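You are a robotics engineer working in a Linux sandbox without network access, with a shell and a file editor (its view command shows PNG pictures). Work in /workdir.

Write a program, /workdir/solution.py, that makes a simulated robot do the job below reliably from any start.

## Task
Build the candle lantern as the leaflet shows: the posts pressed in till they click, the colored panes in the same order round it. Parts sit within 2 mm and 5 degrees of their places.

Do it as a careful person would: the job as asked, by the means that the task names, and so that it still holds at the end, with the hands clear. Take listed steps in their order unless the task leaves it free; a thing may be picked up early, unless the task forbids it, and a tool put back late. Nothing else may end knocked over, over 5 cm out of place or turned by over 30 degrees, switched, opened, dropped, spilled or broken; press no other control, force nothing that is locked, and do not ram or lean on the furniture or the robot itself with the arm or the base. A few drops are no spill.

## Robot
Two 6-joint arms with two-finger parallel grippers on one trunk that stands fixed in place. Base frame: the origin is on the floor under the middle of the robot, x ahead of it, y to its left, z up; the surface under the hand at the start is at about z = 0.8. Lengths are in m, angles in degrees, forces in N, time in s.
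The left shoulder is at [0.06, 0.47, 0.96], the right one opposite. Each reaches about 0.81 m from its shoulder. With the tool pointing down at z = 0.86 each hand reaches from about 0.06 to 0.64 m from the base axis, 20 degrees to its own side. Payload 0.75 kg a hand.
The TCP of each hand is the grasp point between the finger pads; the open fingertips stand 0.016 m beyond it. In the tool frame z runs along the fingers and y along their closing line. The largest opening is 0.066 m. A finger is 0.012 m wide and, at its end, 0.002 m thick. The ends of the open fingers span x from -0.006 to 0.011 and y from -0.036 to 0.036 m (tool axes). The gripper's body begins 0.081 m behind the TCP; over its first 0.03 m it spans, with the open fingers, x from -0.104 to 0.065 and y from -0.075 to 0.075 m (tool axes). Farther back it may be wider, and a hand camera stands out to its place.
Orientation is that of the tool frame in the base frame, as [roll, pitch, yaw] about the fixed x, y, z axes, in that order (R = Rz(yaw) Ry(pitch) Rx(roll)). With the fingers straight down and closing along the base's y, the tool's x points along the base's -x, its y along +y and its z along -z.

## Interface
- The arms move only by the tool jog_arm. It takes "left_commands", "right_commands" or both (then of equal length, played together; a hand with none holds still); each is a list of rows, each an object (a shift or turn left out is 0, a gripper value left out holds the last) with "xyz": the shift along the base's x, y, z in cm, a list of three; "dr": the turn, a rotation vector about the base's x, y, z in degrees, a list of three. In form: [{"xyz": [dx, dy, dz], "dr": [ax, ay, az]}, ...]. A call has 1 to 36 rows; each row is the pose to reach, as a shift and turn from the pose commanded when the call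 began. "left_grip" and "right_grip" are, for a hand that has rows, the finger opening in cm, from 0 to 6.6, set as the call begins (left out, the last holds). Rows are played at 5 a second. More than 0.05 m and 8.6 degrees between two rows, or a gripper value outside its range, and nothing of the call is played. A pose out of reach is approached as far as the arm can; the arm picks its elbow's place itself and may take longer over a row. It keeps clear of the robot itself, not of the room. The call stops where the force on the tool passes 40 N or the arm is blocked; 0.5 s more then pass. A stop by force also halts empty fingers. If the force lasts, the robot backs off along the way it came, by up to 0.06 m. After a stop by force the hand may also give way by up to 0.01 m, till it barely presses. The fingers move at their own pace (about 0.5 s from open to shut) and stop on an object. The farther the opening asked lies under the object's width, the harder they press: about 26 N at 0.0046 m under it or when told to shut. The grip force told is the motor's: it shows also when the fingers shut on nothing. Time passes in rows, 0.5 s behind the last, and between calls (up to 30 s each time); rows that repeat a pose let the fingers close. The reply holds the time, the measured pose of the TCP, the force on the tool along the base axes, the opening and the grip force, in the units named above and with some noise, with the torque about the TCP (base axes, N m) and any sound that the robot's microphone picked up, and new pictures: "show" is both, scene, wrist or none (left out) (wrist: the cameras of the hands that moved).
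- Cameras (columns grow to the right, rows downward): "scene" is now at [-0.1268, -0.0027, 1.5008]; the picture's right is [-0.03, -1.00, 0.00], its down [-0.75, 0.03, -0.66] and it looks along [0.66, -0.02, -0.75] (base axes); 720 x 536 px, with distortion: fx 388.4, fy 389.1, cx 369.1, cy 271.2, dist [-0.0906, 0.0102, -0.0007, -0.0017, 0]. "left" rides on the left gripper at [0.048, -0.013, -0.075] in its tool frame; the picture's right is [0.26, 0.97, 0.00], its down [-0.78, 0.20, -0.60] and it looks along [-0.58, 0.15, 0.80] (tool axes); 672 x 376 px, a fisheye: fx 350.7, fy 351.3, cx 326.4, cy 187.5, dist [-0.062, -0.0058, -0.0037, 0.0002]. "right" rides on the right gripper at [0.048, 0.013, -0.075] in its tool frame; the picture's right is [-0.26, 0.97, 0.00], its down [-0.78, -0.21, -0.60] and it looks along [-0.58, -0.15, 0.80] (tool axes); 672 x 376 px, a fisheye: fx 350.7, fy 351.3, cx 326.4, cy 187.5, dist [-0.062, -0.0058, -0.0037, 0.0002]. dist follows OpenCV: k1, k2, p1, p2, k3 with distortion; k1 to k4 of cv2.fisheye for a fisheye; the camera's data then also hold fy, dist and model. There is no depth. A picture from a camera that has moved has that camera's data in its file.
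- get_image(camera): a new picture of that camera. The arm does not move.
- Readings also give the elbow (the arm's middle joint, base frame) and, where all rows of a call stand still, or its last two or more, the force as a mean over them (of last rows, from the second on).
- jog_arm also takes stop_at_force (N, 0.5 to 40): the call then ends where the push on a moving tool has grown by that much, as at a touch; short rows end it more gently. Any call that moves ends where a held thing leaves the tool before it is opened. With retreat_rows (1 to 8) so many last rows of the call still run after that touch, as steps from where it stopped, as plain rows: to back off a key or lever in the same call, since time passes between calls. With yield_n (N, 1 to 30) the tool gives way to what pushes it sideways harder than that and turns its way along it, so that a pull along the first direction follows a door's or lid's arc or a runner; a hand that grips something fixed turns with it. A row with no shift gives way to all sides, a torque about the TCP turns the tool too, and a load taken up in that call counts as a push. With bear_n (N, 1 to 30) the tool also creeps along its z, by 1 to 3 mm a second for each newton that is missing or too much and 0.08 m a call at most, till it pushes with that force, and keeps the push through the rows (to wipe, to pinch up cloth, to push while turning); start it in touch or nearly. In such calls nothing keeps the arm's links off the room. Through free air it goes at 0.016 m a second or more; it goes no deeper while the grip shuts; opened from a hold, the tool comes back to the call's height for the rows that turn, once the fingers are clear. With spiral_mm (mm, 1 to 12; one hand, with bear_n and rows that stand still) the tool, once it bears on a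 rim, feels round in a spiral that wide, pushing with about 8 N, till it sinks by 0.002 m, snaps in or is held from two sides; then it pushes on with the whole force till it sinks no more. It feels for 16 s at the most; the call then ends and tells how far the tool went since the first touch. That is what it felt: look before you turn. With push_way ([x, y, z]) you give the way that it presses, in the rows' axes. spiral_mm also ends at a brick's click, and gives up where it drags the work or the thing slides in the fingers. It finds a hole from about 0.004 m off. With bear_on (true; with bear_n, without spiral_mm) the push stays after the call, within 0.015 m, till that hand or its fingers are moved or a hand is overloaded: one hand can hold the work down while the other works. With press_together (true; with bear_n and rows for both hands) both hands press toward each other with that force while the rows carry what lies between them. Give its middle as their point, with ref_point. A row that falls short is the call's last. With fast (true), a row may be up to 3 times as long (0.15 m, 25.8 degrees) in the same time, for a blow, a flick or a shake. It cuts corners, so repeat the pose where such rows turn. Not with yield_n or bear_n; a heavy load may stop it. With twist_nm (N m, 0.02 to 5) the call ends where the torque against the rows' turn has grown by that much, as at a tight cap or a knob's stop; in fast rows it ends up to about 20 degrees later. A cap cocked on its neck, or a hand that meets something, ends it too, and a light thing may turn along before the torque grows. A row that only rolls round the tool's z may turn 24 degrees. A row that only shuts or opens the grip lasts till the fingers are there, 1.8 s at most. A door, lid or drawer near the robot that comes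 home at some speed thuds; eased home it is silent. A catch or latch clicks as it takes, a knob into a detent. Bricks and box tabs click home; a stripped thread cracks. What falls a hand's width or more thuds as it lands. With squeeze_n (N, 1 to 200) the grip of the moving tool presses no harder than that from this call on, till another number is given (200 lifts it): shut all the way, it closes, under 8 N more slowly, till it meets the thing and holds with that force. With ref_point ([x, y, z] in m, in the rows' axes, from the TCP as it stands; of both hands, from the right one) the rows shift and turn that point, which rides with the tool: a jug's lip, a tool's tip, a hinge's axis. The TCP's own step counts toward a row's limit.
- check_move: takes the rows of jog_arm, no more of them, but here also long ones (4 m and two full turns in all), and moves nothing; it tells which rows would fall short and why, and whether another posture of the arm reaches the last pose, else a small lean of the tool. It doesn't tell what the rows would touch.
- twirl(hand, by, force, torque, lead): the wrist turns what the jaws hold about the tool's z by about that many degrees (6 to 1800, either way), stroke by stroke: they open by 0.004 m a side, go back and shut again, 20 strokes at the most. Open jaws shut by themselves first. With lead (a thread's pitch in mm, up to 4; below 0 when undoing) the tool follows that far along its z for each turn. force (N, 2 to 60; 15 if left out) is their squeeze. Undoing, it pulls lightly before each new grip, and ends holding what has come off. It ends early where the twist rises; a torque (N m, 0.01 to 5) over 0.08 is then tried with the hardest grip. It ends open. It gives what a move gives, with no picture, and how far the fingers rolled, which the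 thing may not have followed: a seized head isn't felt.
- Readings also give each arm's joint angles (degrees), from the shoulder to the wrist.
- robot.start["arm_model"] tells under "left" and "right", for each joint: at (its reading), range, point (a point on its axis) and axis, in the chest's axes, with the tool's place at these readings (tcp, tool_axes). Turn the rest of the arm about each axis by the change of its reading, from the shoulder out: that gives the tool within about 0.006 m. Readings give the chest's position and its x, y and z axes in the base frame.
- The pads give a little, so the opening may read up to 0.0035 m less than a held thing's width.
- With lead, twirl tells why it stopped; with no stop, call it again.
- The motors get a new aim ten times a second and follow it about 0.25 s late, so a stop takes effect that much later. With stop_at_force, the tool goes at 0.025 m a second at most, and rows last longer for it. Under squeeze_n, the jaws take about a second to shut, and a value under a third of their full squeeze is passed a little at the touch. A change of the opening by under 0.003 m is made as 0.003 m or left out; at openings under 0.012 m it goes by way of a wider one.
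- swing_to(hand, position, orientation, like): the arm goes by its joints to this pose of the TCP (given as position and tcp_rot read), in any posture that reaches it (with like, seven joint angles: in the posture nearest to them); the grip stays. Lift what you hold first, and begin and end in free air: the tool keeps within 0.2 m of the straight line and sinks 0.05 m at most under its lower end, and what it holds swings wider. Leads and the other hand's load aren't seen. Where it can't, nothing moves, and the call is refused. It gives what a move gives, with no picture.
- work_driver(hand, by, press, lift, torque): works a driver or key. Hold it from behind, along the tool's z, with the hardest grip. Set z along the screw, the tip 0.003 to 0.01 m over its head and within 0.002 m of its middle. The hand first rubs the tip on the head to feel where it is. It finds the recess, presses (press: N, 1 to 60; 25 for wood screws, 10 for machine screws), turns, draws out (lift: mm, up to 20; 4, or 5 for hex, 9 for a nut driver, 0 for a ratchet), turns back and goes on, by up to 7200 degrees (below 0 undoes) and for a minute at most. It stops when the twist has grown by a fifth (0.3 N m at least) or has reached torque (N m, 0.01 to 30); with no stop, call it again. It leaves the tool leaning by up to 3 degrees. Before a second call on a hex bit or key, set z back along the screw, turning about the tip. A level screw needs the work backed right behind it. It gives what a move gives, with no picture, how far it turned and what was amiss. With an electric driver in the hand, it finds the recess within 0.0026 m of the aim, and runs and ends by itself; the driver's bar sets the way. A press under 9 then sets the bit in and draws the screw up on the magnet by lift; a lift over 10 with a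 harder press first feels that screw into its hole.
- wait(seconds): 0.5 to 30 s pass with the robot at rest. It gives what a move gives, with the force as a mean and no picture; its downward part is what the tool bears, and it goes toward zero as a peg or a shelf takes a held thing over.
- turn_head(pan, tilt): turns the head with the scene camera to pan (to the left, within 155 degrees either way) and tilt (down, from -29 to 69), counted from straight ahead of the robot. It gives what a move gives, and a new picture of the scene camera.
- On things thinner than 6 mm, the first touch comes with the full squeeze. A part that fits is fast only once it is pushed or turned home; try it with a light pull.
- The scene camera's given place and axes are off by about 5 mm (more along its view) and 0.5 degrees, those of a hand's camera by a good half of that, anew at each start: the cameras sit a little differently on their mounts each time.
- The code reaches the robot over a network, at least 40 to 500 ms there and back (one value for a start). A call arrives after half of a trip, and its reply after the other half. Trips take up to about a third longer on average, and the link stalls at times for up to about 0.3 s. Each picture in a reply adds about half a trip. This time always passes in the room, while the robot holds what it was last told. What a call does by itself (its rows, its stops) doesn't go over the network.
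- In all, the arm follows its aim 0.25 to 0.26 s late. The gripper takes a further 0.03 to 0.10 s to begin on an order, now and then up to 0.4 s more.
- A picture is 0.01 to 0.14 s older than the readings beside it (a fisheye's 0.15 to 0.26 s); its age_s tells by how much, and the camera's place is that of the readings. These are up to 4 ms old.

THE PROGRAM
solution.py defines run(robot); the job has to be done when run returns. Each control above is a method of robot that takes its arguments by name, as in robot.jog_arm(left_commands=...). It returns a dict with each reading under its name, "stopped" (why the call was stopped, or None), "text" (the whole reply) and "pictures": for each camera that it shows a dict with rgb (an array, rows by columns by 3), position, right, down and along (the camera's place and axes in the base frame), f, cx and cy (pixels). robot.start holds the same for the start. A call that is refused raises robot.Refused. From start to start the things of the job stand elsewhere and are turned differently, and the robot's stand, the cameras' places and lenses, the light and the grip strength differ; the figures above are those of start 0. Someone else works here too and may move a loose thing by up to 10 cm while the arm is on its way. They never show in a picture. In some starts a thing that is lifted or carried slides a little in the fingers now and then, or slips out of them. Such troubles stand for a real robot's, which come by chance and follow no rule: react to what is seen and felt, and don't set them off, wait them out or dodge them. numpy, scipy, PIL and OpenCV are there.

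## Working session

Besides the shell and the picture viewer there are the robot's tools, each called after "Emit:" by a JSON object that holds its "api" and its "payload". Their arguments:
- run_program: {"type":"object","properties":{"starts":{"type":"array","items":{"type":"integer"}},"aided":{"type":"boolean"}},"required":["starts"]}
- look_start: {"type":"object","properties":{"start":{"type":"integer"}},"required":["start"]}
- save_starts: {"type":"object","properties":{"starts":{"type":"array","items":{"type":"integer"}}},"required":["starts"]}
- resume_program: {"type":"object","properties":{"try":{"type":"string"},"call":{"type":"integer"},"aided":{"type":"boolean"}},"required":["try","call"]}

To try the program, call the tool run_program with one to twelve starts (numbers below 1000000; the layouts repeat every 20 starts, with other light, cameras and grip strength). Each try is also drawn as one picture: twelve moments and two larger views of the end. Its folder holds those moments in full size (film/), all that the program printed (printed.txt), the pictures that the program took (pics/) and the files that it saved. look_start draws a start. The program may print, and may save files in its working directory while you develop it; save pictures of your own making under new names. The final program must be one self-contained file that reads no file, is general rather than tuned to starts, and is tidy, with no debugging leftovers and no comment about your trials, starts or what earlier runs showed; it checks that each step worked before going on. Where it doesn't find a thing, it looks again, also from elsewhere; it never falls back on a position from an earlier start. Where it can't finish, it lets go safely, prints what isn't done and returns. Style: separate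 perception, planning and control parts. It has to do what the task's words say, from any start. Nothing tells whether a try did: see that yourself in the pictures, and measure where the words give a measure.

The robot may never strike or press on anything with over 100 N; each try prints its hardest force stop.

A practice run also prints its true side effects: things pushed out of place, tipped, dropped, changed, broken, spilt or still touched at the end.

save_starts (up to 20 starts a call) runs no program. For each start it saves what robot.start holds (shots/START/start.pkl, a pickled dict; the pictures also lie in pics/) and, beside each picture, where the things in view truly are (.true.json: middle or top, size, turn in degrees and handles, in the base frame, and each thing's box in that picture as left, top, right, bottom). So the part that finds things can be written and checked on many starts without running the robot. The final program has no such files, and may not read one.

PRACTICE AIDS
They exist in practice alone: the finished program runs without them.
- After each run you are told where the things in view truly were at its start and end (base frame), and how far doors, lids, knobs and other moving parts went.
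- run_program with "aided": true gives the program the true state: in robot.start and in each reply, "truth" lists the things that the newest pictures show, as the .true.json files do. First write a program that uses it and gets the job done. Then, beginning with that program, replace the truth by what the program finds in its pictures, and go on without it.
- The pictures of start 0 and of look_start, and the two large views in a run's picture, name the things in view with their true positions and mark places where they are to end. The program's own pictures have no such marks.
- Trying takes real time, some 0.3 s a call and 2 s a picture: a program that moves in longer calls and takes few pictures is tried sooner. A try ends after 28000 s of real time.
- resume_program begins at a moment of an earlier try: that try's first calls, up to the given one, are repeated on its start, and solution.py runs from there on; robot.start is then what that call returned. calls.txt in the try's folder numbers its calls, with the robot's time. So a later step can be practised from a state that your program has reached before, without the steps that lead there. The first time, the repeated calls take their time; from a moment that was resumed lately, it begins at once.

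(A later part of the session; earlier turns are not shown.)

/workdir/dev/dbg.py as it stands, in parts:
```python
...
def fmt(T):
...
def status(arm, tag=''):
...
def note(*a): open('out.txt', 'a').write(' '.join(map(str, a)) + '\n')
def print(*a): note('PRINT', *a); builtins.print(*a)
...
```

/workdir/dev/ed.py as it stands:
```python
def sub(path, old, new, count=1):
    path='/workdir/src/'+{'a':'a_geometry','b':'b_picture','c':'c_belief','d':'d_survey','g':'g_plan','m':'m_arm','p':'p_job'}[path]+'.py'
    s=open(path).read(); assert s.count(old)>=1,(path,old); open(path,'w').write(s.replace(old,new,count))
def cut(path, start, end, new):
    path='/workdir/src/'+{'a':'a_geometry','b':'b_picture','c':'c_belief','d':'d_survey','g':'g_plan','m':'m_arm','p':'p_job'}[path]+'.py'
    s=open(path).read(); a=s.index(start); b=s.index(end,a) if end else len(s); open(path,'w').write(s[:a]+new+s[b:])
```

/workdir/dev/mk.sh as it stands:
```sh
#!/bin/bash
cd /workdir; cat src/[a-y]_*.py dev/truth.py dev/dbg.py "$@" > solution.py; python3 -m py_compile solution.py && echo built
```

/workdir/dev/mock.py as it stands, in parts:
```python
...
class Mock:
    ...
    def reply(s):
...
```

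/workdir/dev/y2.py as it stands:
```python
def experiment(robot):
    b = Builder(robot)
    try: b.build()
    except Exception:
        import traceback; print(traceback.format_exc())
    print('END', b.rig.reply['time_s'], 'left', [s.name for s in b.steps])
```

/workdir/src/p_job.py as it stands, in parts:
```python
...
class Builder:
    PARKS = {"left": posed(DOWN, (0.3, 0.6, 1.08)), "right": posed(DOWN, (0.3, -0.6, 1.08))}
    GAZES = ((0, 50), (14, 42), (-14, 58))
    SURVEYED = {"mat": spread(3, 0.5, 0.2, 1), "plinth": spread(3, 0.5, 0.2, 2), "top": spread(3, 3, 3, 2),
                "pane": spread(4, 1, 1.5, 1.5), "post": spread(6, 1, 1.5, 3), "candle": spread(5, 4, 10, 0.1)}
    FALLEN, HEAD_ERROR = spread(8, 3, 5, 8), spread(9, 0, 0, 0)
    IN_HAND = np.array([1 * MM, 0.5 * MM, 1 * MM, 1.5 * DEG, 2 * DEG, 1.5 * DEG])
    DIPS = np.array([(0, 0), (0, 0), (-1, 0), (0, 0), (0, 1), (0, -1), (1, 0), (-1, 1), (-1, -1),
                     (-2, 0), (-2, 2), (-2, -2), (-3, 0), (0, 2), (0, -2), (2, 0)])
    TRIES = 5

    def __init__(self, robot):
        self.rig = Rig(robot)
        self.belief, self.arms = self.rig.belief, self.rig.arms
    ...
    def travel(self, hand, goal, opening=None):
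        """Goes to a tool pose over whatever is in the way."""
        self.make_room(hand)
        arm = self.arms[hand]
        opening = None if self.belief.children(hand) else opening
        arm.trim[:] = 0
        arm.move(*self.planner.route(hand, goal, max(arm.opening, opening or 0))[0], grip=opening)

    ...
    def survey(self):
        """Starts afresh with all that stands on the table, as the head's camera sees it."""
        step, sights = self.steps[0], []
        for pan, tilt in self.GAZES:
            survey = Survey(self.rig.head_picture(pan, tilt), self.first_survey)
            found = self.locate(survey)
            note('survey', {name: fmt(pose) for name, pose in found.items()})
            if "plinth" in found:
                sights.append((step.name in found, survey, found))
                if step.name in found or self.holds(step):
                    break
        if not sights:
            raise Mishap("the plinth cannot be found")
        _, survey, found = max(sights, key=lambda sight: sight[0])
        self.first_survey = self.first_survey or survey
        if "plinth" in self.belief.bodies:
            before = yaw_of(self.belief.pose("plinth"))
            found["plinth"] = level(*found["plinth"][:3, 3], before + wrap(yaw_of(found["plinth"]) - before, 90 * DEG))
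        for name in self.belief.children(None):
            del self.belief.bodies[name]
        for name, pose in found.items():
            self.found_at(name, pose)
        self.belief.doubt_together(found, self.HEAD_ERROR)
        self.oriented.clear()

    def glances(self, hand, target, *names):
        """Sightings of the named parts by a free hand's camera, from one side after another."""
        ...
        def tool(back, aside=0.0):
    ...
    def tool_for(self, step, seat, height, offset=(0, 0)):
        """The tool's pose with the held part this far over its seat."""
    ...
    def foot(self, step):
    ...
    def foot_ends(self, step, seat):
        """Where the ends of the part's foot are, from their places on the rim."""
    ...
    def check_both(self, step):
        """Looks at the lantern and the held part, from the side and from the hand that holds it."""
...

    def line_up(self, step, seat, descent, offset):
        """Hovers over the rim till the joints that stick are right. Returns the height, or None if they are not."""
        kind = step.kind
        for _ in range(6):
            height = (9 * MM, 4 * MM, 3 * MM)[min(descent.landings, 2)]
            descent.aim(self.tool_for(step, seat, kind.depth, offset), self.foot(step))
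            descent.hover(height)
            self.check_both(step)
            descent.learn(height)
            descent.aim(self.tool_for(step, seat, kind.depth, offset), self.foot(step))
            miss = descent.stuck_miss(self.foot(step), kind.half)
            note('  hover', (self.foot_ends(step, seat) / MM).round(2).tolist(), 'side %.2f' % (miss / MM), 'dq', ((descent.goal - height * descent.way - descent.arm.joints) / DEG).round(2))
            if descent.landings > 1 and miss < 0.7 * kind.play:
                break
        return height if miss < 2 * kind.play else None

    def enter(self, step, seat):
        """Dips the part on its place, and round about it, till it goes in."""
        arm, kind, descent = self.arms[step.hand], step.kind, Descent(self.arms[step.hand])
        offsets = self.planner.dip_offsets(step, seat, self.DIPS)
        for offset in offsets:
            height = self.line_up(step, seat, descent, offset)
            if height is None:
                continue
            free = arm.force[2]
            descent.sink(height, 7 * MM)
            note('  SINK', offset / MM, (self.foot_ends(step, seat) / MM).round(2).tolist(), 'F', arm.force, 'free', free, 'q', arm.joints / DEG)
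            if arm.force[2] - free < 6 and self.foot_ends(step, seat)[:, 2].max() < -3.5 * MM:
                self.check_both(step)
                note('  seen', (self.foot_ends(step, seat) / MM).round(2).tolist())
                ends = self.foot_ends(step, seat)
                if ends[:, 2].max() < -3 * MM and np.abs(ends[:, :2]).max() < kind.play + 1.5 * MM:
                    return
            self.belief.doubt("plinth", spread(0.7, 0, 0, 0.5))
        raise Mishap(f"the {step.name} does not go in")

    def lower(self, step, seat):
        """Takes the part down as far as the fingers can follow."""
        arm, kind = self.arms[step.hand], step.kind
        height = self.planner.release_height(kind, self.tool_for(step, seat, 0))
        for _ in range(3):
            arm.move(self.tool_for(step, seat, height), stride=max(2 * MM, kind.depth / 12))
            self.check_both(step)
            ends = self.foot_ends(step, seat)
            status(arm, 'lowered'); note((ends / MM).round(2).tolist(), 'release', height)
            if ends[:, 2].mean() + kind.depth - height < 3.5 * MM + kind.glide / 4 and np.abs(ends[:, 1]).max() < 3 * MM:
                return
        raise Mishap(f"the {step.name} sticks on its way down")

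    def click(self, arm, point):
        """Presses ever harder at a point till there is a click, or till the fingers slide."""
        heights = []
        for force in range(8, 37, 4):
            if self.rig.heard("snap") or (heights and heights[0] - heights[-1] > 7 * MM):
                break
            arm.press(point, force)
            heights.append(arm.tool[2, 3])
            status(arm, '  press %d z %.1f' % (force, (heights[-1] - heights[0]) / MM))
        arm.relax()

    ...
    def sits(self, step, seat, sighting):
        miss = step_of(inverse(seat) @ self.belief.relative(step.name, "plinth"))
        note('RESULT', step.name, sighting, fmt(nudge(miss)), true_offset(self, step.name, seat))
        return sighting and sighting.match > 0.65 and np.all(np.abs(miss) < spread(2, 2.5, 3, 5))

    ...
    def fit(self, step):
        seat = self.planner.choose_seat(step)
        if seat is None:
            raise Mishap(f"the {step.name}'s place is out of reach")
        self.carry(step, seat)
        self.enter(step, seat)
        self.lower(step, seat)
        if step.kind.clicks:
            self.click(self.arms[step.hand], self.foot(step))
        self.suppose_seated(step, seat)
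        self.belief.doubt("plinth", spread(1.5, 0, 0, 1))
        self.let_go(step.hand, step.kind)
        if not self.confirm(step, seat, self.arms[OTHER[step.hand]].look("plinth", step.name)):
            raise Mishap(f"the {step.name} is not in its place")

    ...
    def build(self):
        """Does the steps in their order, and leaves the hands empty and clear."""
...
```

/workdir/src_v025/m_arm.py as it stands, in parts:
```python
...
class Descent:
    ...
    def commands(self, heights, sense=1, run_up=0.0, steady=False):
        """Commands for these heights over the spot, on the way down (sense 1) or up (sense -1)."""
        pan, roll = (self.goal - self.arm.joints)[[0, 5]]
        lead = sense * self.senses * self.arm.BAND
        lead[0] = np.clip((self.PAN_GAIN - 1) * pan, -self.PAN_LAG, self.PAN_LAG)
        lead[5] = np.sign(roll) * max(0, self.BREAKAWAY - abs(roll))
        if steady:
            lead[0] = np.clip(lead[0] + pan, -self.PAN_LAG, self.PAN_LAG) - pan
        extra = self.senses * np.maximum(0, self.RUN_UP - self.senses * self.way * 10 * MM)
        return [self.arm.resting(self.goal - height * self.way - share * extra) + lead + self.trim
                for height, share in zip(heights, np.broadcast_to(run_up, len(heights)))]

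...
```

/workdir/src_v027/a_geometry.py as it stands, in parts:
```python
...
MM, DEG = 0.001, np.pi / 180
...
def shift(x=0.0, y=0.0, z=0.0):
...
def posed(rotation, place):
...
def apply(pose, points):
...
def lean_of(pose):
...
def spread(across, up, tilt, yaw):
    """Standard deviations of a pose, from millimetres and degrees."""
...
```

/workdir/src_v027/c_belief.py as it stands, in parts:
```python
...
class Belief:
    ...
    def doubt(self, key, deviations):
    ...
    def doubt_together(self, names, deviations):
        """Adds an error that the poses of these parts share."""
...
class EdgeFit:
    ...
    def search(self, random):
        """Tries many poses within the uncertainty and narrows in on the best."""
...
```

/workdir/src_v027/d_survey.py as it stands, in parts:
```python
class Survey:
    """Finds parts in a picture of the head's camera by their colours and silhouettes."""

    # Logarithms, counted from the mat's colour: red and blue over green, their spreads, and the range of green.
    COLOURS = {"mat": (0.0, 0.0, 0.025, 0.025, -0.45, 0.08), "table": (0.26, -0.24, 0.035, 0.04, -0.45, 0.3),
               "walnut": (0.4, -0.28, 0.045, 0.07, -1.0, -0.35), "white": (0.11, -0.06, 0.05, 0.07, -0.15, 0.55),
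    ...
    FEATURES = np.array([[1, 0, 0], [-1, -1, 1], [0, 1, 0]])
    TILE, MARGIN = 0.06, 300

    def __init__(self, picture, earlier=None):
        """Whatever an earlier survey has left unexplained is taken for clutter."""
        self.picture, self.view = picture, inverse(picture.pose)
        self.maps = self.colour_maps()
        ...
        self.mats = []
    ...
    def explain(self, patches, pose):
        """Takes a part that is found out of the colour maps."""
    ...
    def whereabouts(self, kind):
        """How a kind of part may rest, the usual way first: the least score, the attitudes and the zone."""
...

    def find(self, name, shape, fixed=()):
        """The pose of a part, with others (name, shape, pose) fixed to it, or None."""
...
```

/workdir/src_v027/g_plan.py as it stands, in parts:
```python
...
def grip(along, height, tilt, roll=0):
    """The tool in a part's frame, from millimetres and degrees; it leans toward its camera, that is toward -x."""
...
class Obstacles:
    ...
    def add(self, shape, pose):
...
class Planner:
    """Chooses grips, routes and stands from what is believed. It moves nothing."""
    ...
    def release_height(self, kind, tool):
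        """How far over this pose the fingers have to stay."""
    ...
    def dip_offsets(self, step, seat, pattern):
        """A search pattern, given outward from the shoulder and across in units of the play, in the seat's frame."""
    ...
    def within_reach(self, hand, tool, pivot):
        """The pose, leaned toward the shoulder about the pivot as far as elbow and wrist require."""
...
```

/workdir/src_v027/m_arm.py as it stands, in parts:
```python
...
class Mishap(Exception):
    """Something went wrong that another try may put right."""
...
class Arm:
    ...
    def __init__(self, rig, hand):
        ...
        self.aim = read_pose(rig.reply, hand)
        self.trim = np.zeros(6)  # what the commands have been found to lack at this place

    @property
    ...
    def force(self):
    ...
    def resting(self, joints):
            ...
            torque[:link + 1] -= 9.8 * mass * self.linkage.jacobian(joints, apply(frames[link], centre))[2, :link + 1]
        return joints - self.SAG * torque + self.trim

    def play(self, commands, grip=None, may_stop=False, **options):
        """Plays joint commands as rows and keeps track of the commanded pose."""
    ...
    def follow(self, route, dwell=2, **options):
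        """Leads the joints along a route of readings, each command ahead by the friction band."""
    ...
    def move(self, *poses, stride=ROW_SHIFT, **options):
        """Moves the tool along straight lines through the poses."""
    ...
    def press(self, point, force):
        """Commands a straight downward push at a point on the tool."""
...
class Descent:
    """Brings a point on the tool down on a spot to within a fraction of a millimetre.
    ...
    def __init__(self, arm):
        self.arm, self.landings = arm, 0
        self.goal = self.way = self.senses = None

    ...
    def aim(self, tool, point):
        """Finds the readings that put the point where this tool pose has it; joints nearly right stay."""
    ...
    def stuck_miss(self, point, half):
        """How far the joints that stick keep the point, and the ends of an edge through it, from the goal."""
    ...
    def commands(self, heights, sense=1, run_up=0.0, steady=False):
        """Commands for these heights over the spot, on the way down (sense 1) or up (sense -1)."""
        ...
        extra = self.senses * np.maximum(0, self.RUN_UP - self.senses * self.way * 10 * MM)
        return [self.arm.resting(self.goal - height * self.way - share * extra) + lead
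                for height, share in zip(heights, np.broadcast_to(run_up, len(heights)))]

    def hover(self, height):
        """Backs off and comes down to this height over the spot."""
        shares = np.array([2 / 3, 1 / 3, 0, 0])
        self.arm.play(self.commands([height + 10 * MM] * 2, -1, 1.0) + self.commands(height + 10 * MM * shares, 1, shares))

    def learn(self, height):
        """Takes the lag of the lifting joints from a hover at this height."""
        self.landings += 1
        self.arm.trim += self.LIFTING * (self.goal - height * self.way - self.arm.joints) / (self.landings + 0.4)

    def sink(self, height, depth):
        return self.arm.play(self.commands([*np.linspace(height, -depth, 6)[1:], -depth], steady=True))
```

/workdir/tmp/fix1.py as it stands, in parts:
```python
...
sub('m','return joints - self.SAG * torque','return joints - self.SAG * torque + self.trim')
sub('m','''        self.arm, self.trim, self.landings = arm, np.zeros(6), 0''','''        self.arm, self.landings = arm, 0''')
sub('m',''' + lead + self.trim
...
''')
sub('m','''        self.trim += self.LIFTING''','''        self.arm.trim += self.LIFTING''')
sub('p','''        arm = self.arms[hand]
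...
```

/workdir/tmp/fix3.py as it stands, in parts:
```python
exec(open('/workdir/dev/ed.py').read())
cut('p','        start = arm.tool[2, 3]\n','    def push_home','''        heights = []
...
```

```bash
cd /workdir && cat > tmp/fix4.py <<'E'
exec(open('/workdir/dev/ed.py').read())
# revert trim
sub('m','''        self.trim = np.zeros(6)  # what the commands have been found to lack at this place
''','')
sub('m','return joints - self.SAG * torque + self.trim','return joints - self.SAG * torque')
sub('m','''        self.arm, self.landings = arm, 0''','''        self.arm, self.trim, self.landings = arm, np.zeros(6), 0''')
sub('m',''' - share * extra) + lead
''',''' - share * extra) + lead + self.trim
''')
sub('m','''        self.arm.trim += self.LIFTING''','''        self.trim += self.LIFTING''')
sub('p','''        arm.trim[:] = 0
        arm.move(*self.planner.route(hand, goal''','''        arm.move(*self.planner.route(hand, goal''')
sub('p','''            arm.trim[:] = 0
''','')
# lower
cut('p','        for _ in range(3):\n            arm.move(self.tool_for(step, seat, height)','    def click','''        for force in (5, 7, 9, 11, None):
            ends = self.foot_ends(step, seat)
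            way = ends[:, 2].mean() + kind.depth - height
            status(arm, 'lowered'); note((ends / MM).round(2).tolist(), 'release', height)
            if way < 3 * MM + kind.glide / 4 and np.abs(ends[:, 1]).max() < 3 * MM:
                return
            if force is None or way > kind.depth:
                raise Mishap(f"the {step.name} sticks on its way down")
            if kind.glide:
                arm.move(self.tool_for(step, seat, height), stride=8 * MM)
            else:
                arm.press(self.foot(step), force)
            self.check_both(step)

''')
sub('p','sighting.match > 0.65','sighting.match > 0.7')
# racks
sub('d','''    TILE, MARGIN = 0.06, 300
''','''    TILE, MARGIN = 0.06, 300
    RACKS = {"post": (0, MM * np.array([(55, y, 12) for y in (-105, -35, 35, 105)])),
             "pane": (1, MM * np.array([(x, -65, 0) for x in (-75, -25, 25, 75)]))}
''')
cut('d','    def find(self, name',None,'''    def racked(self, kind, pose):
        """The pose, put at the nearest place of the rack if this is a part that stands in one."""
        if kind not in self.RACKS or lean_of(pose) > 1:
            return pose
        mat, places = self.RACKS[kind]
        places = apply(self.mats[mat], places)
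        return posed(pose, places[np.linalg.norm(places - pose[:3, 3], axis=1).argmin()])

    def find(self, name, shape, fixed=()):
        """The pose of a part, with others (name, shape, pose) fixed to it, or None."""
        kind, patches = name.split()[-1], self.patches([(name, shape, shift()), *fixed])
        for least, attitudes, zone in self.whereabouts(kind):
            score, pose = self.search(patches, attitudes, zone)
            self.score = score
            if score > least:
                self.explain(patches, pose)
                return self.racked(kind, pose)
        return None
''')
sub('p','''"pane": spread(4, 1, 1.5, 1.5), "post": spread(6, 1, 1.5, 3)''','''"pane": spread(2, 1, 1.5, 1.5), "post": spread(2.5, 1, 1.5, 3)''')
sub('p','''FALLEN, HEAD_ERROR = spread(8, 3, 5, 8), spread(9, 0, 0, 0)''','''FALLEN, HEAD_ERROR, RACK_ERROR = spread(8, 3, 5, 8), spread(9, 0, 0, 0), spread(5, 0, 0, 0)''')
sub('p','''        self.belief.doubt_together(found, self.HEAD_ERROR)
''','''        self.belief.doubt_together(found, self.HEAD_ERROR)
        for kind in Survey.RACKS:
            self.belief.doubt_together([name for name in found if name.endswith(kind)], self.RACK_ERROR)
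''')
E
python3 tmp/fix4.py
cat > dev/y4.py <<'E'
def experiment(robot):
    """lets each listed part fall once, early on its way, to practise the recovery"""
    b = Builder(robot)
    b.steps = b.steps[:LAST]
    real, dropped, rnd = b.carry, set(), np.random.default_rng(int(robot.start['left_position'][0] * 1e4))
    def carry(step, seat):
        if any(d in step.name for d in DROP) and step.name not in dropped:
            dropped.add(step.name); arm = b.arms[step.hand]
            rim = apply(b.belief.pose("plinth") @ seat, Z * (step.kind.foot + step.kind.depth))
            goal = b.planner.within_reach(step.hand, b.tool_for(step, seat, step.kind.depth + max(.022, Planner.SAFE_HEIGHT - rim[2])), rim)
            route = b.planner.route(step.hand, goal, arm.opening)[0]
            here = arm.tool[:3, 3]; far = rnd.uniform(.01, .09)
            k = next((i for i, p in enumerate(route) if np.linalg.norm((p[:3, 3] - here)[:2]) > far), len(route) - 1)
            arm.move(*route[:k + 1]); arm.grip(arm.opening + .012); arm.grip(0)
            note('DROPPED', step.name, fmt(arm.tool))
            raise Mishap('practice drop')
        return real(step, seat)
    b.carry = carry
    try: b.build()
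    except Exception:
        import traceback; print(traceback.format_exc())
    print('END', b.rig.reply['time_s'], 'left', [s.name for s in b.steps], b.doubts)
E
echo "LAST, DROP = 5, ('first','fourth')" > dev/y4c.py; dev/mk.sh dev/y4.py dev/y4c.py && python3 dev/mock.py 3 2>&1 | tail -3
```

```text
built
While fitting the candle: the candle sticks on its way down.
END 455.39999999998895 left ['candle', 'first post', 'second post', 'third post', 'fourth post'] []
3 cpu 61 pics 100 handgap 40 limits 0 PRINT END 455.39999999998895 left ['candle', 'first post', 'second post', 'third post', 'fourth post'] []
```

```bash
cd /workdir && grep -A1 -E "lowered|seen" tmp/mock/out.txt | head -24 | cut -c1-160
```

```text
  seen [[-0.43, 0.79, -7.64], [-0.43, 0.79, -7.64]]
lowered #21 t86 F [0, 0, 0] w 0.036  ('heard', 'snap')
[[-0.43, 0.79, -7.64], [-0.43, 0.79, -7.64]] release 0.0
lowered #22 t90 F [0, 0, 0] w 0.036  ('heard', 'snap')
[[-3.35, 3.93, -14.87], [-3.35, 3.93, -14.87]] release 0.0
lowered #23 t94 F [0, 0, 0] w 0.036  ('heard', 'snap')
[[-7.44, 8.74, -24.76], [-7.44, 8.74, -24.76]] release 0.0
lowered #24 t98 F [0, 0, 0] w 0.036  ('heard', 'snap')
[[-12.6, 15.01, -36.85], [-12.6, 15.01, -36.85]] release 0.0
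lowered #25 t102 F [0, 0, 0] w 0.036  ('heard', 'snap')
[[-18.79, 22.66, -50.77], [-18.79, 22.66, -50.77]] release 0.0
--
  seen [[-0.43, 0.79, -7.64], [-0.43, 0.79, -7.64]]
lowered #41 t166 F [0, 0, 0] w 0.036  ('heard', 'snap')
[[-0.43, 0.79, -7.64], [-0.43, 0.79, -7.64]] release 0.0
lowered #42 t170 F [0, 0, 0] w 0.036  ('heard', 'snap')
[[-3.35, 3.93, -14.87], [-3.35, 3.93, -14.87]] release 0.0
lowered #43 t174 F [0, 0, 0] w 0.036  ('heard', 'snap')
[[-7.44, 8.74, -24.76], [-7.44, 8.74, -24.76]] release 0.0
lowered #44 t178 F [0, 0, 0] w 0.036  ('heard', 'snap')
[[-12.6, 15.01, -36.85], [-12.6, 15.01, -36.85]] release 0.0
lowered #45 t182 F [0, 0, 0] w 0.036  ('heard', 'snap')
[[-18.79, 22.66, -50.77], [-18.79, 22.66, -50.77]] release 0.0
--
```

```bash
cd /workdir && cat > tmp/fix5.py <<'E'
exec(open('/workdir/dev/ed.py').read())
cut('m','    def hover(self',None,'''    def hover(self, height):
        """Backs off and comes down to this height over the spot."""
        shares, self.height = np.array([2 / 3, 1 / 3, 0, 0]), height
        self.arm.play(self.commands([height + 10 * MM] * 2, -1, 1.0) + self.commands(height + 10 * MM * shares, 1, shares))

    def learn(self):
        """Takes the lag of the lifting joints from a hover."""
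        self.landings += 1
        self.trim += self.LIFTING * (self.goal - self.height * self.way - self.arm.joints) / (self.landings + 0.4)

    def sink(self, distance):
        """Goes on down from the last height."""
        heights = self.height - distance * np.array([0.2, 0.4, 0.6, 0.8, 1, 1])
        self.height = heights[-1]
        self.arm.play(self.commands(heights, steady=True))
''')
sub('m','self.goal = self.way = self.senses = None','self.goal = self.way = self.senses = self.height = None')
cut('p','    def line_up(self','    def click','''    def line_up(self, step, seat, descent, offset):
        """Hovers over the rim till the joints that stick are right, and tells whether they are."""
        kind = step.kind
        for _ in range(6):
            descent.aim(self.tool_for(step, seat, kind.depth, offset), self.foot(step))
            descent.hover((9 * MM, 4 * MM, 3 * MM)[min(descent.landings, 2)])
            self.check_both(step)
            descent.learn()
            descent.aim(self.tool_for(step, seat, kind.depth, offset), self.foot(step))
            miss = descent.stuck_miss(self.foot(step), kind.half)
            note('  hover', (self.foot_ends(step, seat) / MM).round(2).tolist(), 'side %.2f' % (miss / MM), 'dq', ((descent.goal - descent.height * descent.way - descent.arm.joints) / DEG).round(2))
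            if descent.landings > 1 and miss < 0.7 * kind.play:
                break
        return miss < 2 * kind.play

    def enter(self, step, seat, descent):
        """Dips the part on its place, and round about it, till it goes in."""
        arm, kind = self.arms[step.hand], step.kind
        for offset in self.planner.dip_offsets(step, seat, self.DIPS):
            if not self.line_up(step, seat, descent, offset):
                continue
            free = arm.force[2]
            descent.sink(descent.height + 7 * MM)
            note('  SINK', offset / MM, (self.foot_ends(step, seat) / MM).round(2).tolist(), 'F', arm.force, 'free', free, 'q', arm.joints / DEG)
            if arm.force[2] - free < 6 and self.foot_ends(step, seat)[:, 2].max() < -3.5 * MM:
                self.check_both(step)
                note('  seen', (self.foot_ends(step, seat) / MM).round(2).tolist())
                ends = self.foot_ends(step, seat)
                if ends[:, 2].max() < -3 * MM and np.abs(ends[:, :2]).max() < kind.play + 1.5 * MM:
                    return
            self.belief.doubt("plinth", spread(0.7, 0, 0, 0.5))
        raise Mishap(f"the {step.name} does not go in")

    def lower(self, step, seat, descent):
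        """Takes the part down as far as the fingers can follow."""
        arm, kind = self.arms[step.hand], step.kind
        height = self.planner.release_height(kind, self.tool_for(step, seat, 0))
        for tries_left in (3, 2, 1, 0):
            ends = self.foot_ends(step, seat)
            way = ends[:, 2].mean() + kind.depth - height
            status(arm, 'lowered'); note((ends / MM).round(2).tolist(), 'release', height)
            if way < 2.5 * MM + kind.glide / 3 and np.abs(ends[:, 1]).max() < 3 * MM:
                return
            if not tries_left:
                raise Mishap(f"the {step.name} sticks on its way down")
            if kind.glide:
                arm.move(self.tool_for(step, seat, height), stride=8 * MM)
            else:
                descent.sink(np.clip(way, 0, 5 * MM))
            self.check_both(step)

''')
sub('p','''        self.enter(step, seat)
        self.lower(step, seat)
''','''        descent = Descent(self.arms[step.hand])
        self.enter(step, seat, descent)
        self.lower(step, seat, descent)
''')
E
python3 tmp/fix5.py; dev/mk.sh dev/y2.py && python3 dev/mock.py 3 2>&1 | tail -3; dev/mk.sh dev/y4.py dev/y4c.py
```

```text
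built
END 788.3000000000246 left []
3 cpu 50 pics 183 handgap 40 limits 0 PRINT END 788.3000000000246 left []
built
```

Emit:
{"api": "run_program", "payload": {"starts": [80,81,93], "aided": true}}

```text
start 80: the program ran to its end; ended at 549 s after 180 calls; force stops 0; side effects: none; picture: runs/028_start80/film.png
truly, at the start (base frame, m): lantern plinth middle [0.378, 0.016, 0.809], turned 165.0 degrees; votive candle middle [0.39, 0.34, 0.832], turned 149.0 degrees; blue pane middle [0.342, -0.324, 0.857], turned -91.0 degrees; pink pane middle [0.442, -0.325, 0.857], turned -91.0 degrees; yellow pane middle [0.292, -0.323, 0.857], turned -91.0 degrees; green pane middle [0.392, -0.325, 0.857], turned -91.0 degrees; lantern top middle [0.332, -0.189, 0.836], turned -172.0 degrees; grooved post middle [0.44, 0.415, 0.87], turned -92.0 degrees; grooved post middle [0.438, 0.345, 0.87], turned -92.0 degrees; grooved post middle [0.436, 0.275, 0.87], turned -92.0 degrees; grooved post middle [0.434, 0.205, 0.87], turned -92.0 degrees; pane board middle [0.368, -0.259, 0.81], turned -91.0 degrees; post board middle [0.382, 0.311, 0.81], turned -92.0 degrees; self-inking stamp middle [0.55, 0.17, 0.835], turned -90.0 degrees; open ink pad middle [0.555, 0.06, 0.807], turned -90.0 degrees; leaflet middle [0.604, -0.247, 0.933], turned -89.0 degrees
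truly, at the end (base frame, m): lantern plinth middle [0.344, 0.064, 0.809], turned 165.0 degrees; votive candle middle [0.345, 0.065, 0.831], turned -4.0 degrees; blue pane middle [0.342, -0.324, 0.857], turned -91.0 degrees; pink pane middle [0.442, -0.325, 0.857], turned -91.0 degrees; yellow pane middle [0.292, -0.323, 0.857], turned -91.0 degrees; green pane middle [0.392, -0.325, 0.857], turned -91.0 degrees; lantern top middle [0.332, -0.189, 0.836], turned -172.0 degrees; grooved post middle [0.44, 0.415, 0.87], turned -92.0 degrees; grooved post middle [0.438, 0.345, 0.87], turned -92.0 degrees; grooved post middle [0.436, 0.275, 0.87], turned -92.0 degrees; grooved post middle [0.38, 0.157, 0.869], turned -56.0 degrees; gift tag middle [0.58, 0.565, 0.8], turned -84.0 degrees; card blank middle [0.57, 0.705, 0.8], turned -94.0 degrees; gift tag middle [0.57, 0.485, 0.8], turned -95.0 degrees; post board middle [0.382, 0.312, 0.81], turned -92.0 degrees; paper creaser middle [0.574, 0.415, 0.803], turned -86.0 degrees
While fitting the first post: practice drop.
While fitting the first post: the first post is not where it was.
While fitting the first post: the first post is not where it was.
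While fitting the first post: the first post is out of reach.
While fitting the first post: the first post is out of reach.
END 549.4 left ['first post', 'second post', 'third post', 'fourth post'] []

start 81: the program ran to its end; ended at 786 s after 310 calls; force stops 0; side effects: none; picture: runs/028_start81/film.png
truly, at the start (base frame, m): lantern plinth middle [0.459, 0.122, 0.809], turned 3.0 degrees; votive candle middle [0.468, 0.259, 0.828], turned -130.0 degrees; blue pane middle [0.416, -0.214, 0.857], turned -89.0 degrees; pink pane middle [0.516, -0.212, 0.857], turned -89.0 degrees; yellow pane middle [0.366, -0.215, 0.857], turned -89.0 degrees; green pane middle [0.466, -0.213, 0.857], turned -89.0 degrees; lantern top middle [0.426, -0.046, 0.836], turned -163.0 degrees; grooved post middle [0.467, 0.541, 0.87], turned -87.0 degrees; grooved post middle [0.471, 0.471, 0.87], turned -87.0 degrees; grooved post middle [0.475, 0.401, 0.87], turned -87.0 degrees; grooved post middle [0.479, 0.331, 0.87], turned -87.0 degrees; pane board middle [0.44, -0.148, 0.81], turned -89.0 degrees; post board middle [0.418, 0.433, 0.81], turned -87.0 degrees; self-inking stamp middle [0.6, 0.27, 0.835], turned -90.0 degrees; rubber stamp middle [0.6, 0.35, 0.834], turned -90.0 degrees; leaflet middle [0.658, -0.14, 0.933], turned -90.0 degrees
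truly, at the end (base frame, m): lantern plinth middle [0.458, 0.122, 0.809], turned 4.0 degrees; votive candle middle [0.457, 0.123, 0.831], turned -39.0 degrees; blue pane middle [0.416, -0.214, 0.857], turned -89.0 degrees; pink pane middle [0.516, -0.212, 0.857], turned -89.0 degrees; yellow pane middle [0.366, -0.215, 0.857], turned -89.0 degrees; green pane middle [0.466, -0.213, 0.857], turned -89.0 degrees; lantern top middle [0.426, -0.046, 0.836], turned -163.0 degrees; grooved post middle [0.49, 0.552, 0.816], turned 12.0 degrees; grooved post middle [0.407, 0.167, 0.869], turned -86.0 degrees; grooved post middle [0.509, 0.077, 0.869], turned -177.0 degrees; grooved post middle [0.503, 0.173, 0.869], turned 3.0 degrees; post board middle [0.417, 0.433, 0.81], turned -87.0 degrees; gift tag middle [0.62, 0.585, 0.8], turned -95.0 degrees; rubber stamp middle [0.6, 0.43, 0.834], turned -90.0 degrees; paper creaser middle [0.624, 0.515, 0.803], turned -86.0 degrees; gift tag middle [0.63, 0.665, 0.8], turned -84.0 degrees
While fitting the first post: practice drop.
While fitting the fourth post: practice drop.
While fitting the fourth post: the fourth post is not where it was.
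While fitting the fourth post: the fourth post is not where it was.
While fitting the fourth post: the fourth post is not where it was.
While fitting the fourth post: the fourth post is not where it was.
END 785.8 left ['fourth post'] []

start 93: the program ran to its end; ended at 503 s after 152 calls; force stops 0; side effects: none; picture: runs/028_start93/film.png
truly, at the start (base frame, m): lantern plinth middle [0.435, -0.005, 0.809], turned -20.0 degrees; votive candle middle [0.481, 0.228, 0.832], turned 147.0 degrees; blue pane middle [0.451, -0.341, 0.857], turned -87.0 degrees; pink pane middle [0.551, -0.336, 0.857], turned -87.0 degrees; yellow pane middle [0.401, -0.344, 0.857], turned -87.0 degrees; green pane middle [0.501, -0.339, 0.857], turned -87.0 degrees; lantern top middle [0.504, -0.197, 0.836], turned 15.0 degrees; grooved post middle [0.516, 0.431, 0.87], turned -86.0 degrees; grooved post middle [0.521, 0.362, 0.87], turned -86.0 degrees; grooved post middle [0.526, 0.292, 0.87], turned -86.0 degrees; grooved post middle [0.531, 0.222, 0.87], turned -86.0 degrees; pane board middle [0.472, -0.275, 0.81], turned -87.0 degrees; card blank middle [0.67, 0.705, 0.8], turned -94.0 degrees; leaflet middle [0.708, -0.24, 0.933], turned -90.0 degrees; gift tag middle [0.68, 0.565, 0.8], turned -84.0 degrees
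truly, at the end (base frame, m): lantern plinth middle [0.429, 0.08, 0.809], turned 2.0 degrees; votive candle middle [0.429, 0.081, 0.831], turned -8.0 degrees; blue pane middle [0.451, -0.341, 0.857], turned -87.0 degrees; pink pane middle [0.551, -0.336, 0.857], turned -87.0 degrees; yellow pane middle [0.401, -0.344, 0.857], turned -87.0 degrees; green pane middle [0.501, -0.339, 0.857], turned -87.0 degrees; lantern top middle [0.504, -0.197, 0.836], turned 15.0 degrees; grooved post middle [0.515, 0.432, 0.87], turned -86.0 degrees; grooved post middle [0.52, 0.362, 0.87], turned -86.0 degrees; grooved post middle [0.525, 0.292, 0.87], turned -86.0 degrees; grooved post middle [0.515, 0.114, 0.81], turned 20.0 degrees; post board middle [0.468, 0.323, 0.81], turned -86.0 degrees
While fitting the first post: practice drop.
While fitting the first post: the first post is out of reach.
While fitting the first post: the first post is out of reach.
While fitting the first post: the first post is out of reach.
While fitting the first post: the first post is out of reach.
END 502.7 left ['first post', 'second post', 'third post', 'fourth post'] []
```

```bash
cd /workdir && for s in 80 81 93; do echo "#### $s"; sed -n '/DROPPED/,$p' runs/028_start$s/out.txt | grep -E "DROPPED|survey|inspected|hold|PRINT|RESULT|look.* (first|fourth) post|gripped|reach " | sed -E "s/'(post mat|pane mat|top|[a-z]+ pane)': '[^']*',? ?//g; s/\('true.*//" | cut -c1-330 | awk 'NR<=22'; done; ls runs/028_start80/pics | tail -3; for s in 80 81 93; do ls runs/028_start$s/pics/*scene.png | tail -1; done > tmp/f.txt; python3 dev/mont.py tmp/m.png 3 0.9 0 $(cat tmp/f.txt)
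```

```text
#### 80
DROPPED first post [385.23 158.08 958.01] mm [  53.  -171.7   -0.9] deg
PRINT While fitting the first post: practice drop.
survey {'plinth': '[345.13  57.21 818.  ] mm [ 0.  0. 74.] deg', 'fourth post': '[442.65 404.15 820.  ] mm [ 0.  0. -2.] deg', 'third post': '[440.2  334.19 820.  ] mm [ 0.  0. -2.] deg', 'second post': '[437.76 264.24 820.  ] mm [ 0.  0. -2.] deg', 'first post': '[378.86 144.29 816.  ] mm [-16.5  88.9  16.5] deg'}
  look 91 left plinth:186/0.98 first post:149/0.36
RESULT first post Sighting(points=149, match=0.35570469798657717) [-0.  0.  0.] mm [0. 0. 0.] deg 
  look 93 left plinth:123/0.95 first post:116/0.42
RESULT first post Sighting(points=116, match=0.4224137931034483) [ 0. -0.  0.] mm [0. 0. 0.] deg 
  look 95 left plinth:160/0.93 first post:115/0.20
RESULT first post Sighting(points=115, match=0.2) [-0.  0.  0.] mm [0. 0. 0.] deg 
  look 97 left plinth:160/0.91 first post:136/0.15
RESULT first post Sighting(points=136, match=0.15441176470588236) [0. 0. 0.] mm [0. 0. 0.] deg 
  look 99 left first post:170/0.44 plinth:124/0.99
  look 101 left first post:210/0.31 plinth:79/0.84
  look 103 left first post:167/0.59 plinth:86/0.97
  look 105 left first post:120/0.33 plinth:125/0.87
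PRINT While fitting the first post: the first post is not where it was.
survey {'plinth': '[346.3   56.83 818.  ] mm [ 0.  0. 76.] deg', 'fourth post': '[439.69 405.92 820.  ] mm [ 0.  0. -2.] deg', 'third post': '[437.25 335.96 820.  ] mm [ 0.  0. -2.] deg', 'second post': '[434.81 266.   820.  ] mm [ 0.  0. -2.] deg', 'first post': '[379.63 144.47 816.  ] mm [-16.5  88.9  16.5] deg'}
  look 115 left plinth:204/0.97 first post:149/0.29
RESULT first post Sighting(points=149, match=0.28859060402684567) [-0. -0.  0.] mm [0. 0. 0.] deg 
  look 117 left plinth:129/1.00 first post:154/0.42
RESULT first post Sighting(points=154, match=0.4155844155844156) [-0. -0.  0.] mm [0. 0. 0.] deg 
  look 119 left plinth:145/0.88 first post:186/0.20
#### 81
DROPPED first post [483.19 312.73 916.27] mm [  21.7 -178.1   -0.6] deg
PRINT While fitting the first post: practice drop.
survey {'plinth': '[452.15 125.11 818.  ] mm [0. 0. 4.] deg', 'fourth post': '[463.55 546.61 820.  ] mm [0. 0. 3.] deg', 'third post': '[467.21 476.7  820.  ] mm [0. 0. 3.] deg', 'second post': '[470.87 406.8  820.  ] mm [0. 0. 3.] deg'}
  look 67 right plinth:122/0.83 first post:79/0.84
  look 69 right plinth:122/0.84 first post:55/0.89
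  look 70 left first post:154/0.92 plinth:123/0.96
  look 72 right plinth:120/0.85 first post:64/0.94
  look 73 left first post:150/0.92 plinth:107/0.99
  look 75 right plinth:118/0.88 first post:67/0.93
  look 76 left first post:150/0.91 plinth:112/0.99
  look 78 right plinth:116/0.86 first post:68/0.93
  look 79 left first post:151/0.91 plinth:108/0.92
  look 81 right plinth:116/0.85 first post:68/0.91
  look 82 left first post:149/0.94 plinth:99/0.99
  look 84 right plinth:116/0.86 first post:64/0.94
  look 85 left first post:150/0.93 plinth:114/0.98
  look 87 right plinth:117/0.85 first post:68/0.96
  look 88 left first post:150/0.91 plinth:115/0.97
  look 90 right plinth:113/0.87 first post:59/0.93
  look 91 left first post:145/0.96 plinth:120/0.98
  look 98 right plinth:109/0.86 first post:86/0.95
RESULT first post Sighting(points=86, match=0.9534883720930233) [ 0.33 -0.56  0.34] mm [0.6 0.3 0.6] deg 
#### 93
DROPPED first post [490.77 187.81 937.03] mm [  46.9 -173.7   -0.4] deg
PRINT While fitting the first post: practice drop.
survey {'plinth': '[435.97  85.26 818.  ] mm [0. 0. 3.] deg', 'fourth post': '[528.46 436.77 820.  ] mm [0. 0. 3.] deg', 'third post': '[532.12 366.86 820.  ] mm [0. 0. 3.] deg', 'second post': '[535.78 296.96 820.  ] mm [0. 0. 3.] deg', 'first post': '[536.79  69.78 808.  ] mm [-82.3  59.8  82.3] deg'}
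  look 81 left plinth:188/0.98 first post:171/0.22
RESULT first post Sighting(points=171, match=0.2222222222222222) [-0. -0. -0.] mm [0. 0. 0.] deg 
  look 83 left plinth:126/0.96 first post:113/0.28
RESULT first post Sighting(points=113, match=0.2831858407079646) [ 0. -0.  0.] mm [0. 0. 0.] deg 
  look 85 left plinth:197/1.00 first post:135/0.59
RESULT first post Sighting(points=135, match=0.5851851851851851) [ 0.87  5.89 -0.7 ] mm [-0.3  0.7 -0.1] deg 
  look 87 left plinth:160/0.99 first post:134/0.19
RESULT first post Sighting(points=134, match=0.1865671641791045) [-0. -0. -0.] mm [0. 0. 0.] deg 
  look 89 left first post:133/0.92 plinth:112/0.96
  look 91 left first post:170/0.92 plinth:174/0.99
inspected [530.35  70.28 807.51] mm [-81.5  56.2  85.6] deg
PRINT While fitting the first post: the first post is out of reach.
survey {'plinth': '[436.06  85.53 818.  ] mm [0. 0. 2.] deg', 'fourth post': '[528.46 436.77 820.  ] mm [0. 0. 3.] deg', 'third post': '[532.12 366.86 820.  ] mm [0. 0. 3.] deg', 'second post': '[535.78 296.96 820.  ] mm [0. 0. 3.] deg', 'first post': '[537.03  71.23 808.  ] mm [-82.3  59.8  82.3] deg'}
  look 101 left plinth:120/0.99 first post:139/0.34
RESULT first post Sighting(points=139, match=0.3381294964028777) [-0.  0.  0.] mm [0. 0. 0.] deg 
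  look 103 left plinth:134/0.99 first post:102/0.22
RESULT first post Sighting(points=102, match=0.21568627450980393) [-0.  0.  0.] mm [0. 0. 0.] deg 
  look 105 left plinth:73/0.96 first post:109/0.34
RESULT first post Sighting(points=109, match=0.3394495412844037) [ 0. -0.  0.] mm [0. 0. 0.] deg 
211_left.png
213_left.json
213_left.png
```

View /workdir/tmp/m.png

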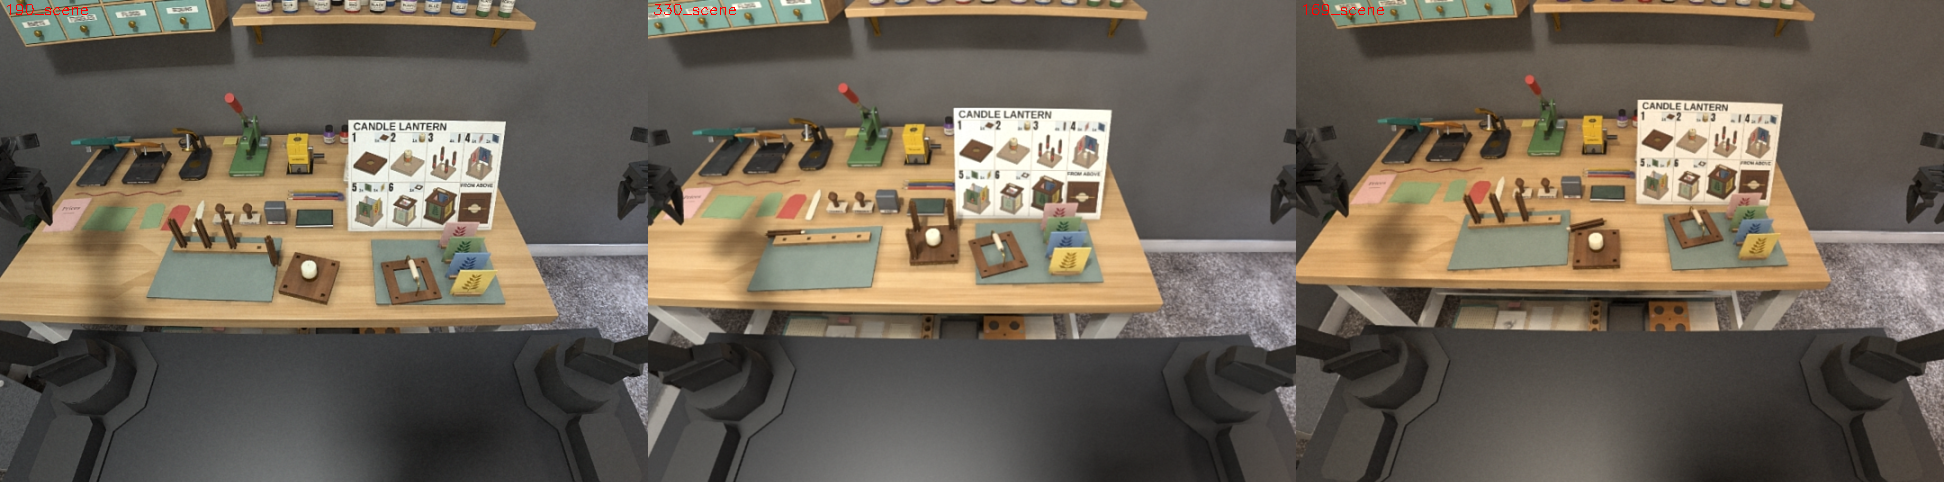

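```bash
cd /workdir && cp -r src src_v028; sed -n '/DROPPED fourth/,$p' runs/028_start81/out.txt | grep -v RESULT | sed -E "s/'(post mat|pane mat|top|[a-z]+ pane)': '[^']*',? ?//g; s/\('true.*//" | cut -c1-230 | head -24; N=$(sed -n '/DROPPED fourth/,$p' runs/028_start81/out.txt | grep -E "look [0-9]+ left fourth" | head -2 | awk '{print $2}'); python3 dev/mont.py tmp/m.png 2 0.6 0 $(for n in $N; do echo runs/028_start81/ov_${n}_left.jpg; done) runs/028_start93/ov_089_left.jpg runs/028_start93/ov_091_left.jpg
```

```text
DROPPED fourth post [503.6  471.16 996.4 ] mm [ -4.8 179.9  -0.4] deg
PRINT While fitting the fourth post: practice drop.
===== fourth post
survey {'plinth': '[453.08 125.88 818.  ] mm [  -0.   -0. -176.] deg', 'fourth post': '[517.5  182.19 808.  ] mm [-12.6  89.4  12.6] deg'}
view left cam [-0.12  0.02  0.2 ] tilt 0
  look 220 left plinth:465/0.93 post mat:102/0.97 pane mat:62/0.74
view left cam [-0.07  0.09  0.21] tilt 0
  look 222 left plinth:465/0.91 post mat:41/0.80 pane mat:78/0.69
view left cam [-0.05  0.1   0.2 ] tilt 0
  look 224 left plinth:435/0.95 fourth post:85/0.31
view left cam [-0.12  0.    0.2 ] tilt 0
  look 226 left plinth:404/0.94 fourth post:95/0.16
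view left cam [0.03 0.15 0.18] tilt 10
  look 228 left plinth:270/0.94 fourth post:114/0.29
view left cam [-0.12 -0.09  0.18] tilt 10
  look 230 left plinth:490/0.94 fourth post:154/0.22
view left cam [-0.1   0.1   0.24] tilt 0
  look 232 left fourth post:119/0.33 plinth:237/0.98
view left cam [-0.14  0.01  0.24] tilt 0
  look 234 left fourth post:107/0.23 plinth:194/0.93
view left cam [-0.17 -0.12  0.24] tilt 10
  look 236 left fourth post:0/0.00 plinth:390/0.93
view left cam [-0.02  0.14  0.24] tilt 0
  look 238 left fourth post:142/0.22 plinth:220/0.96
```

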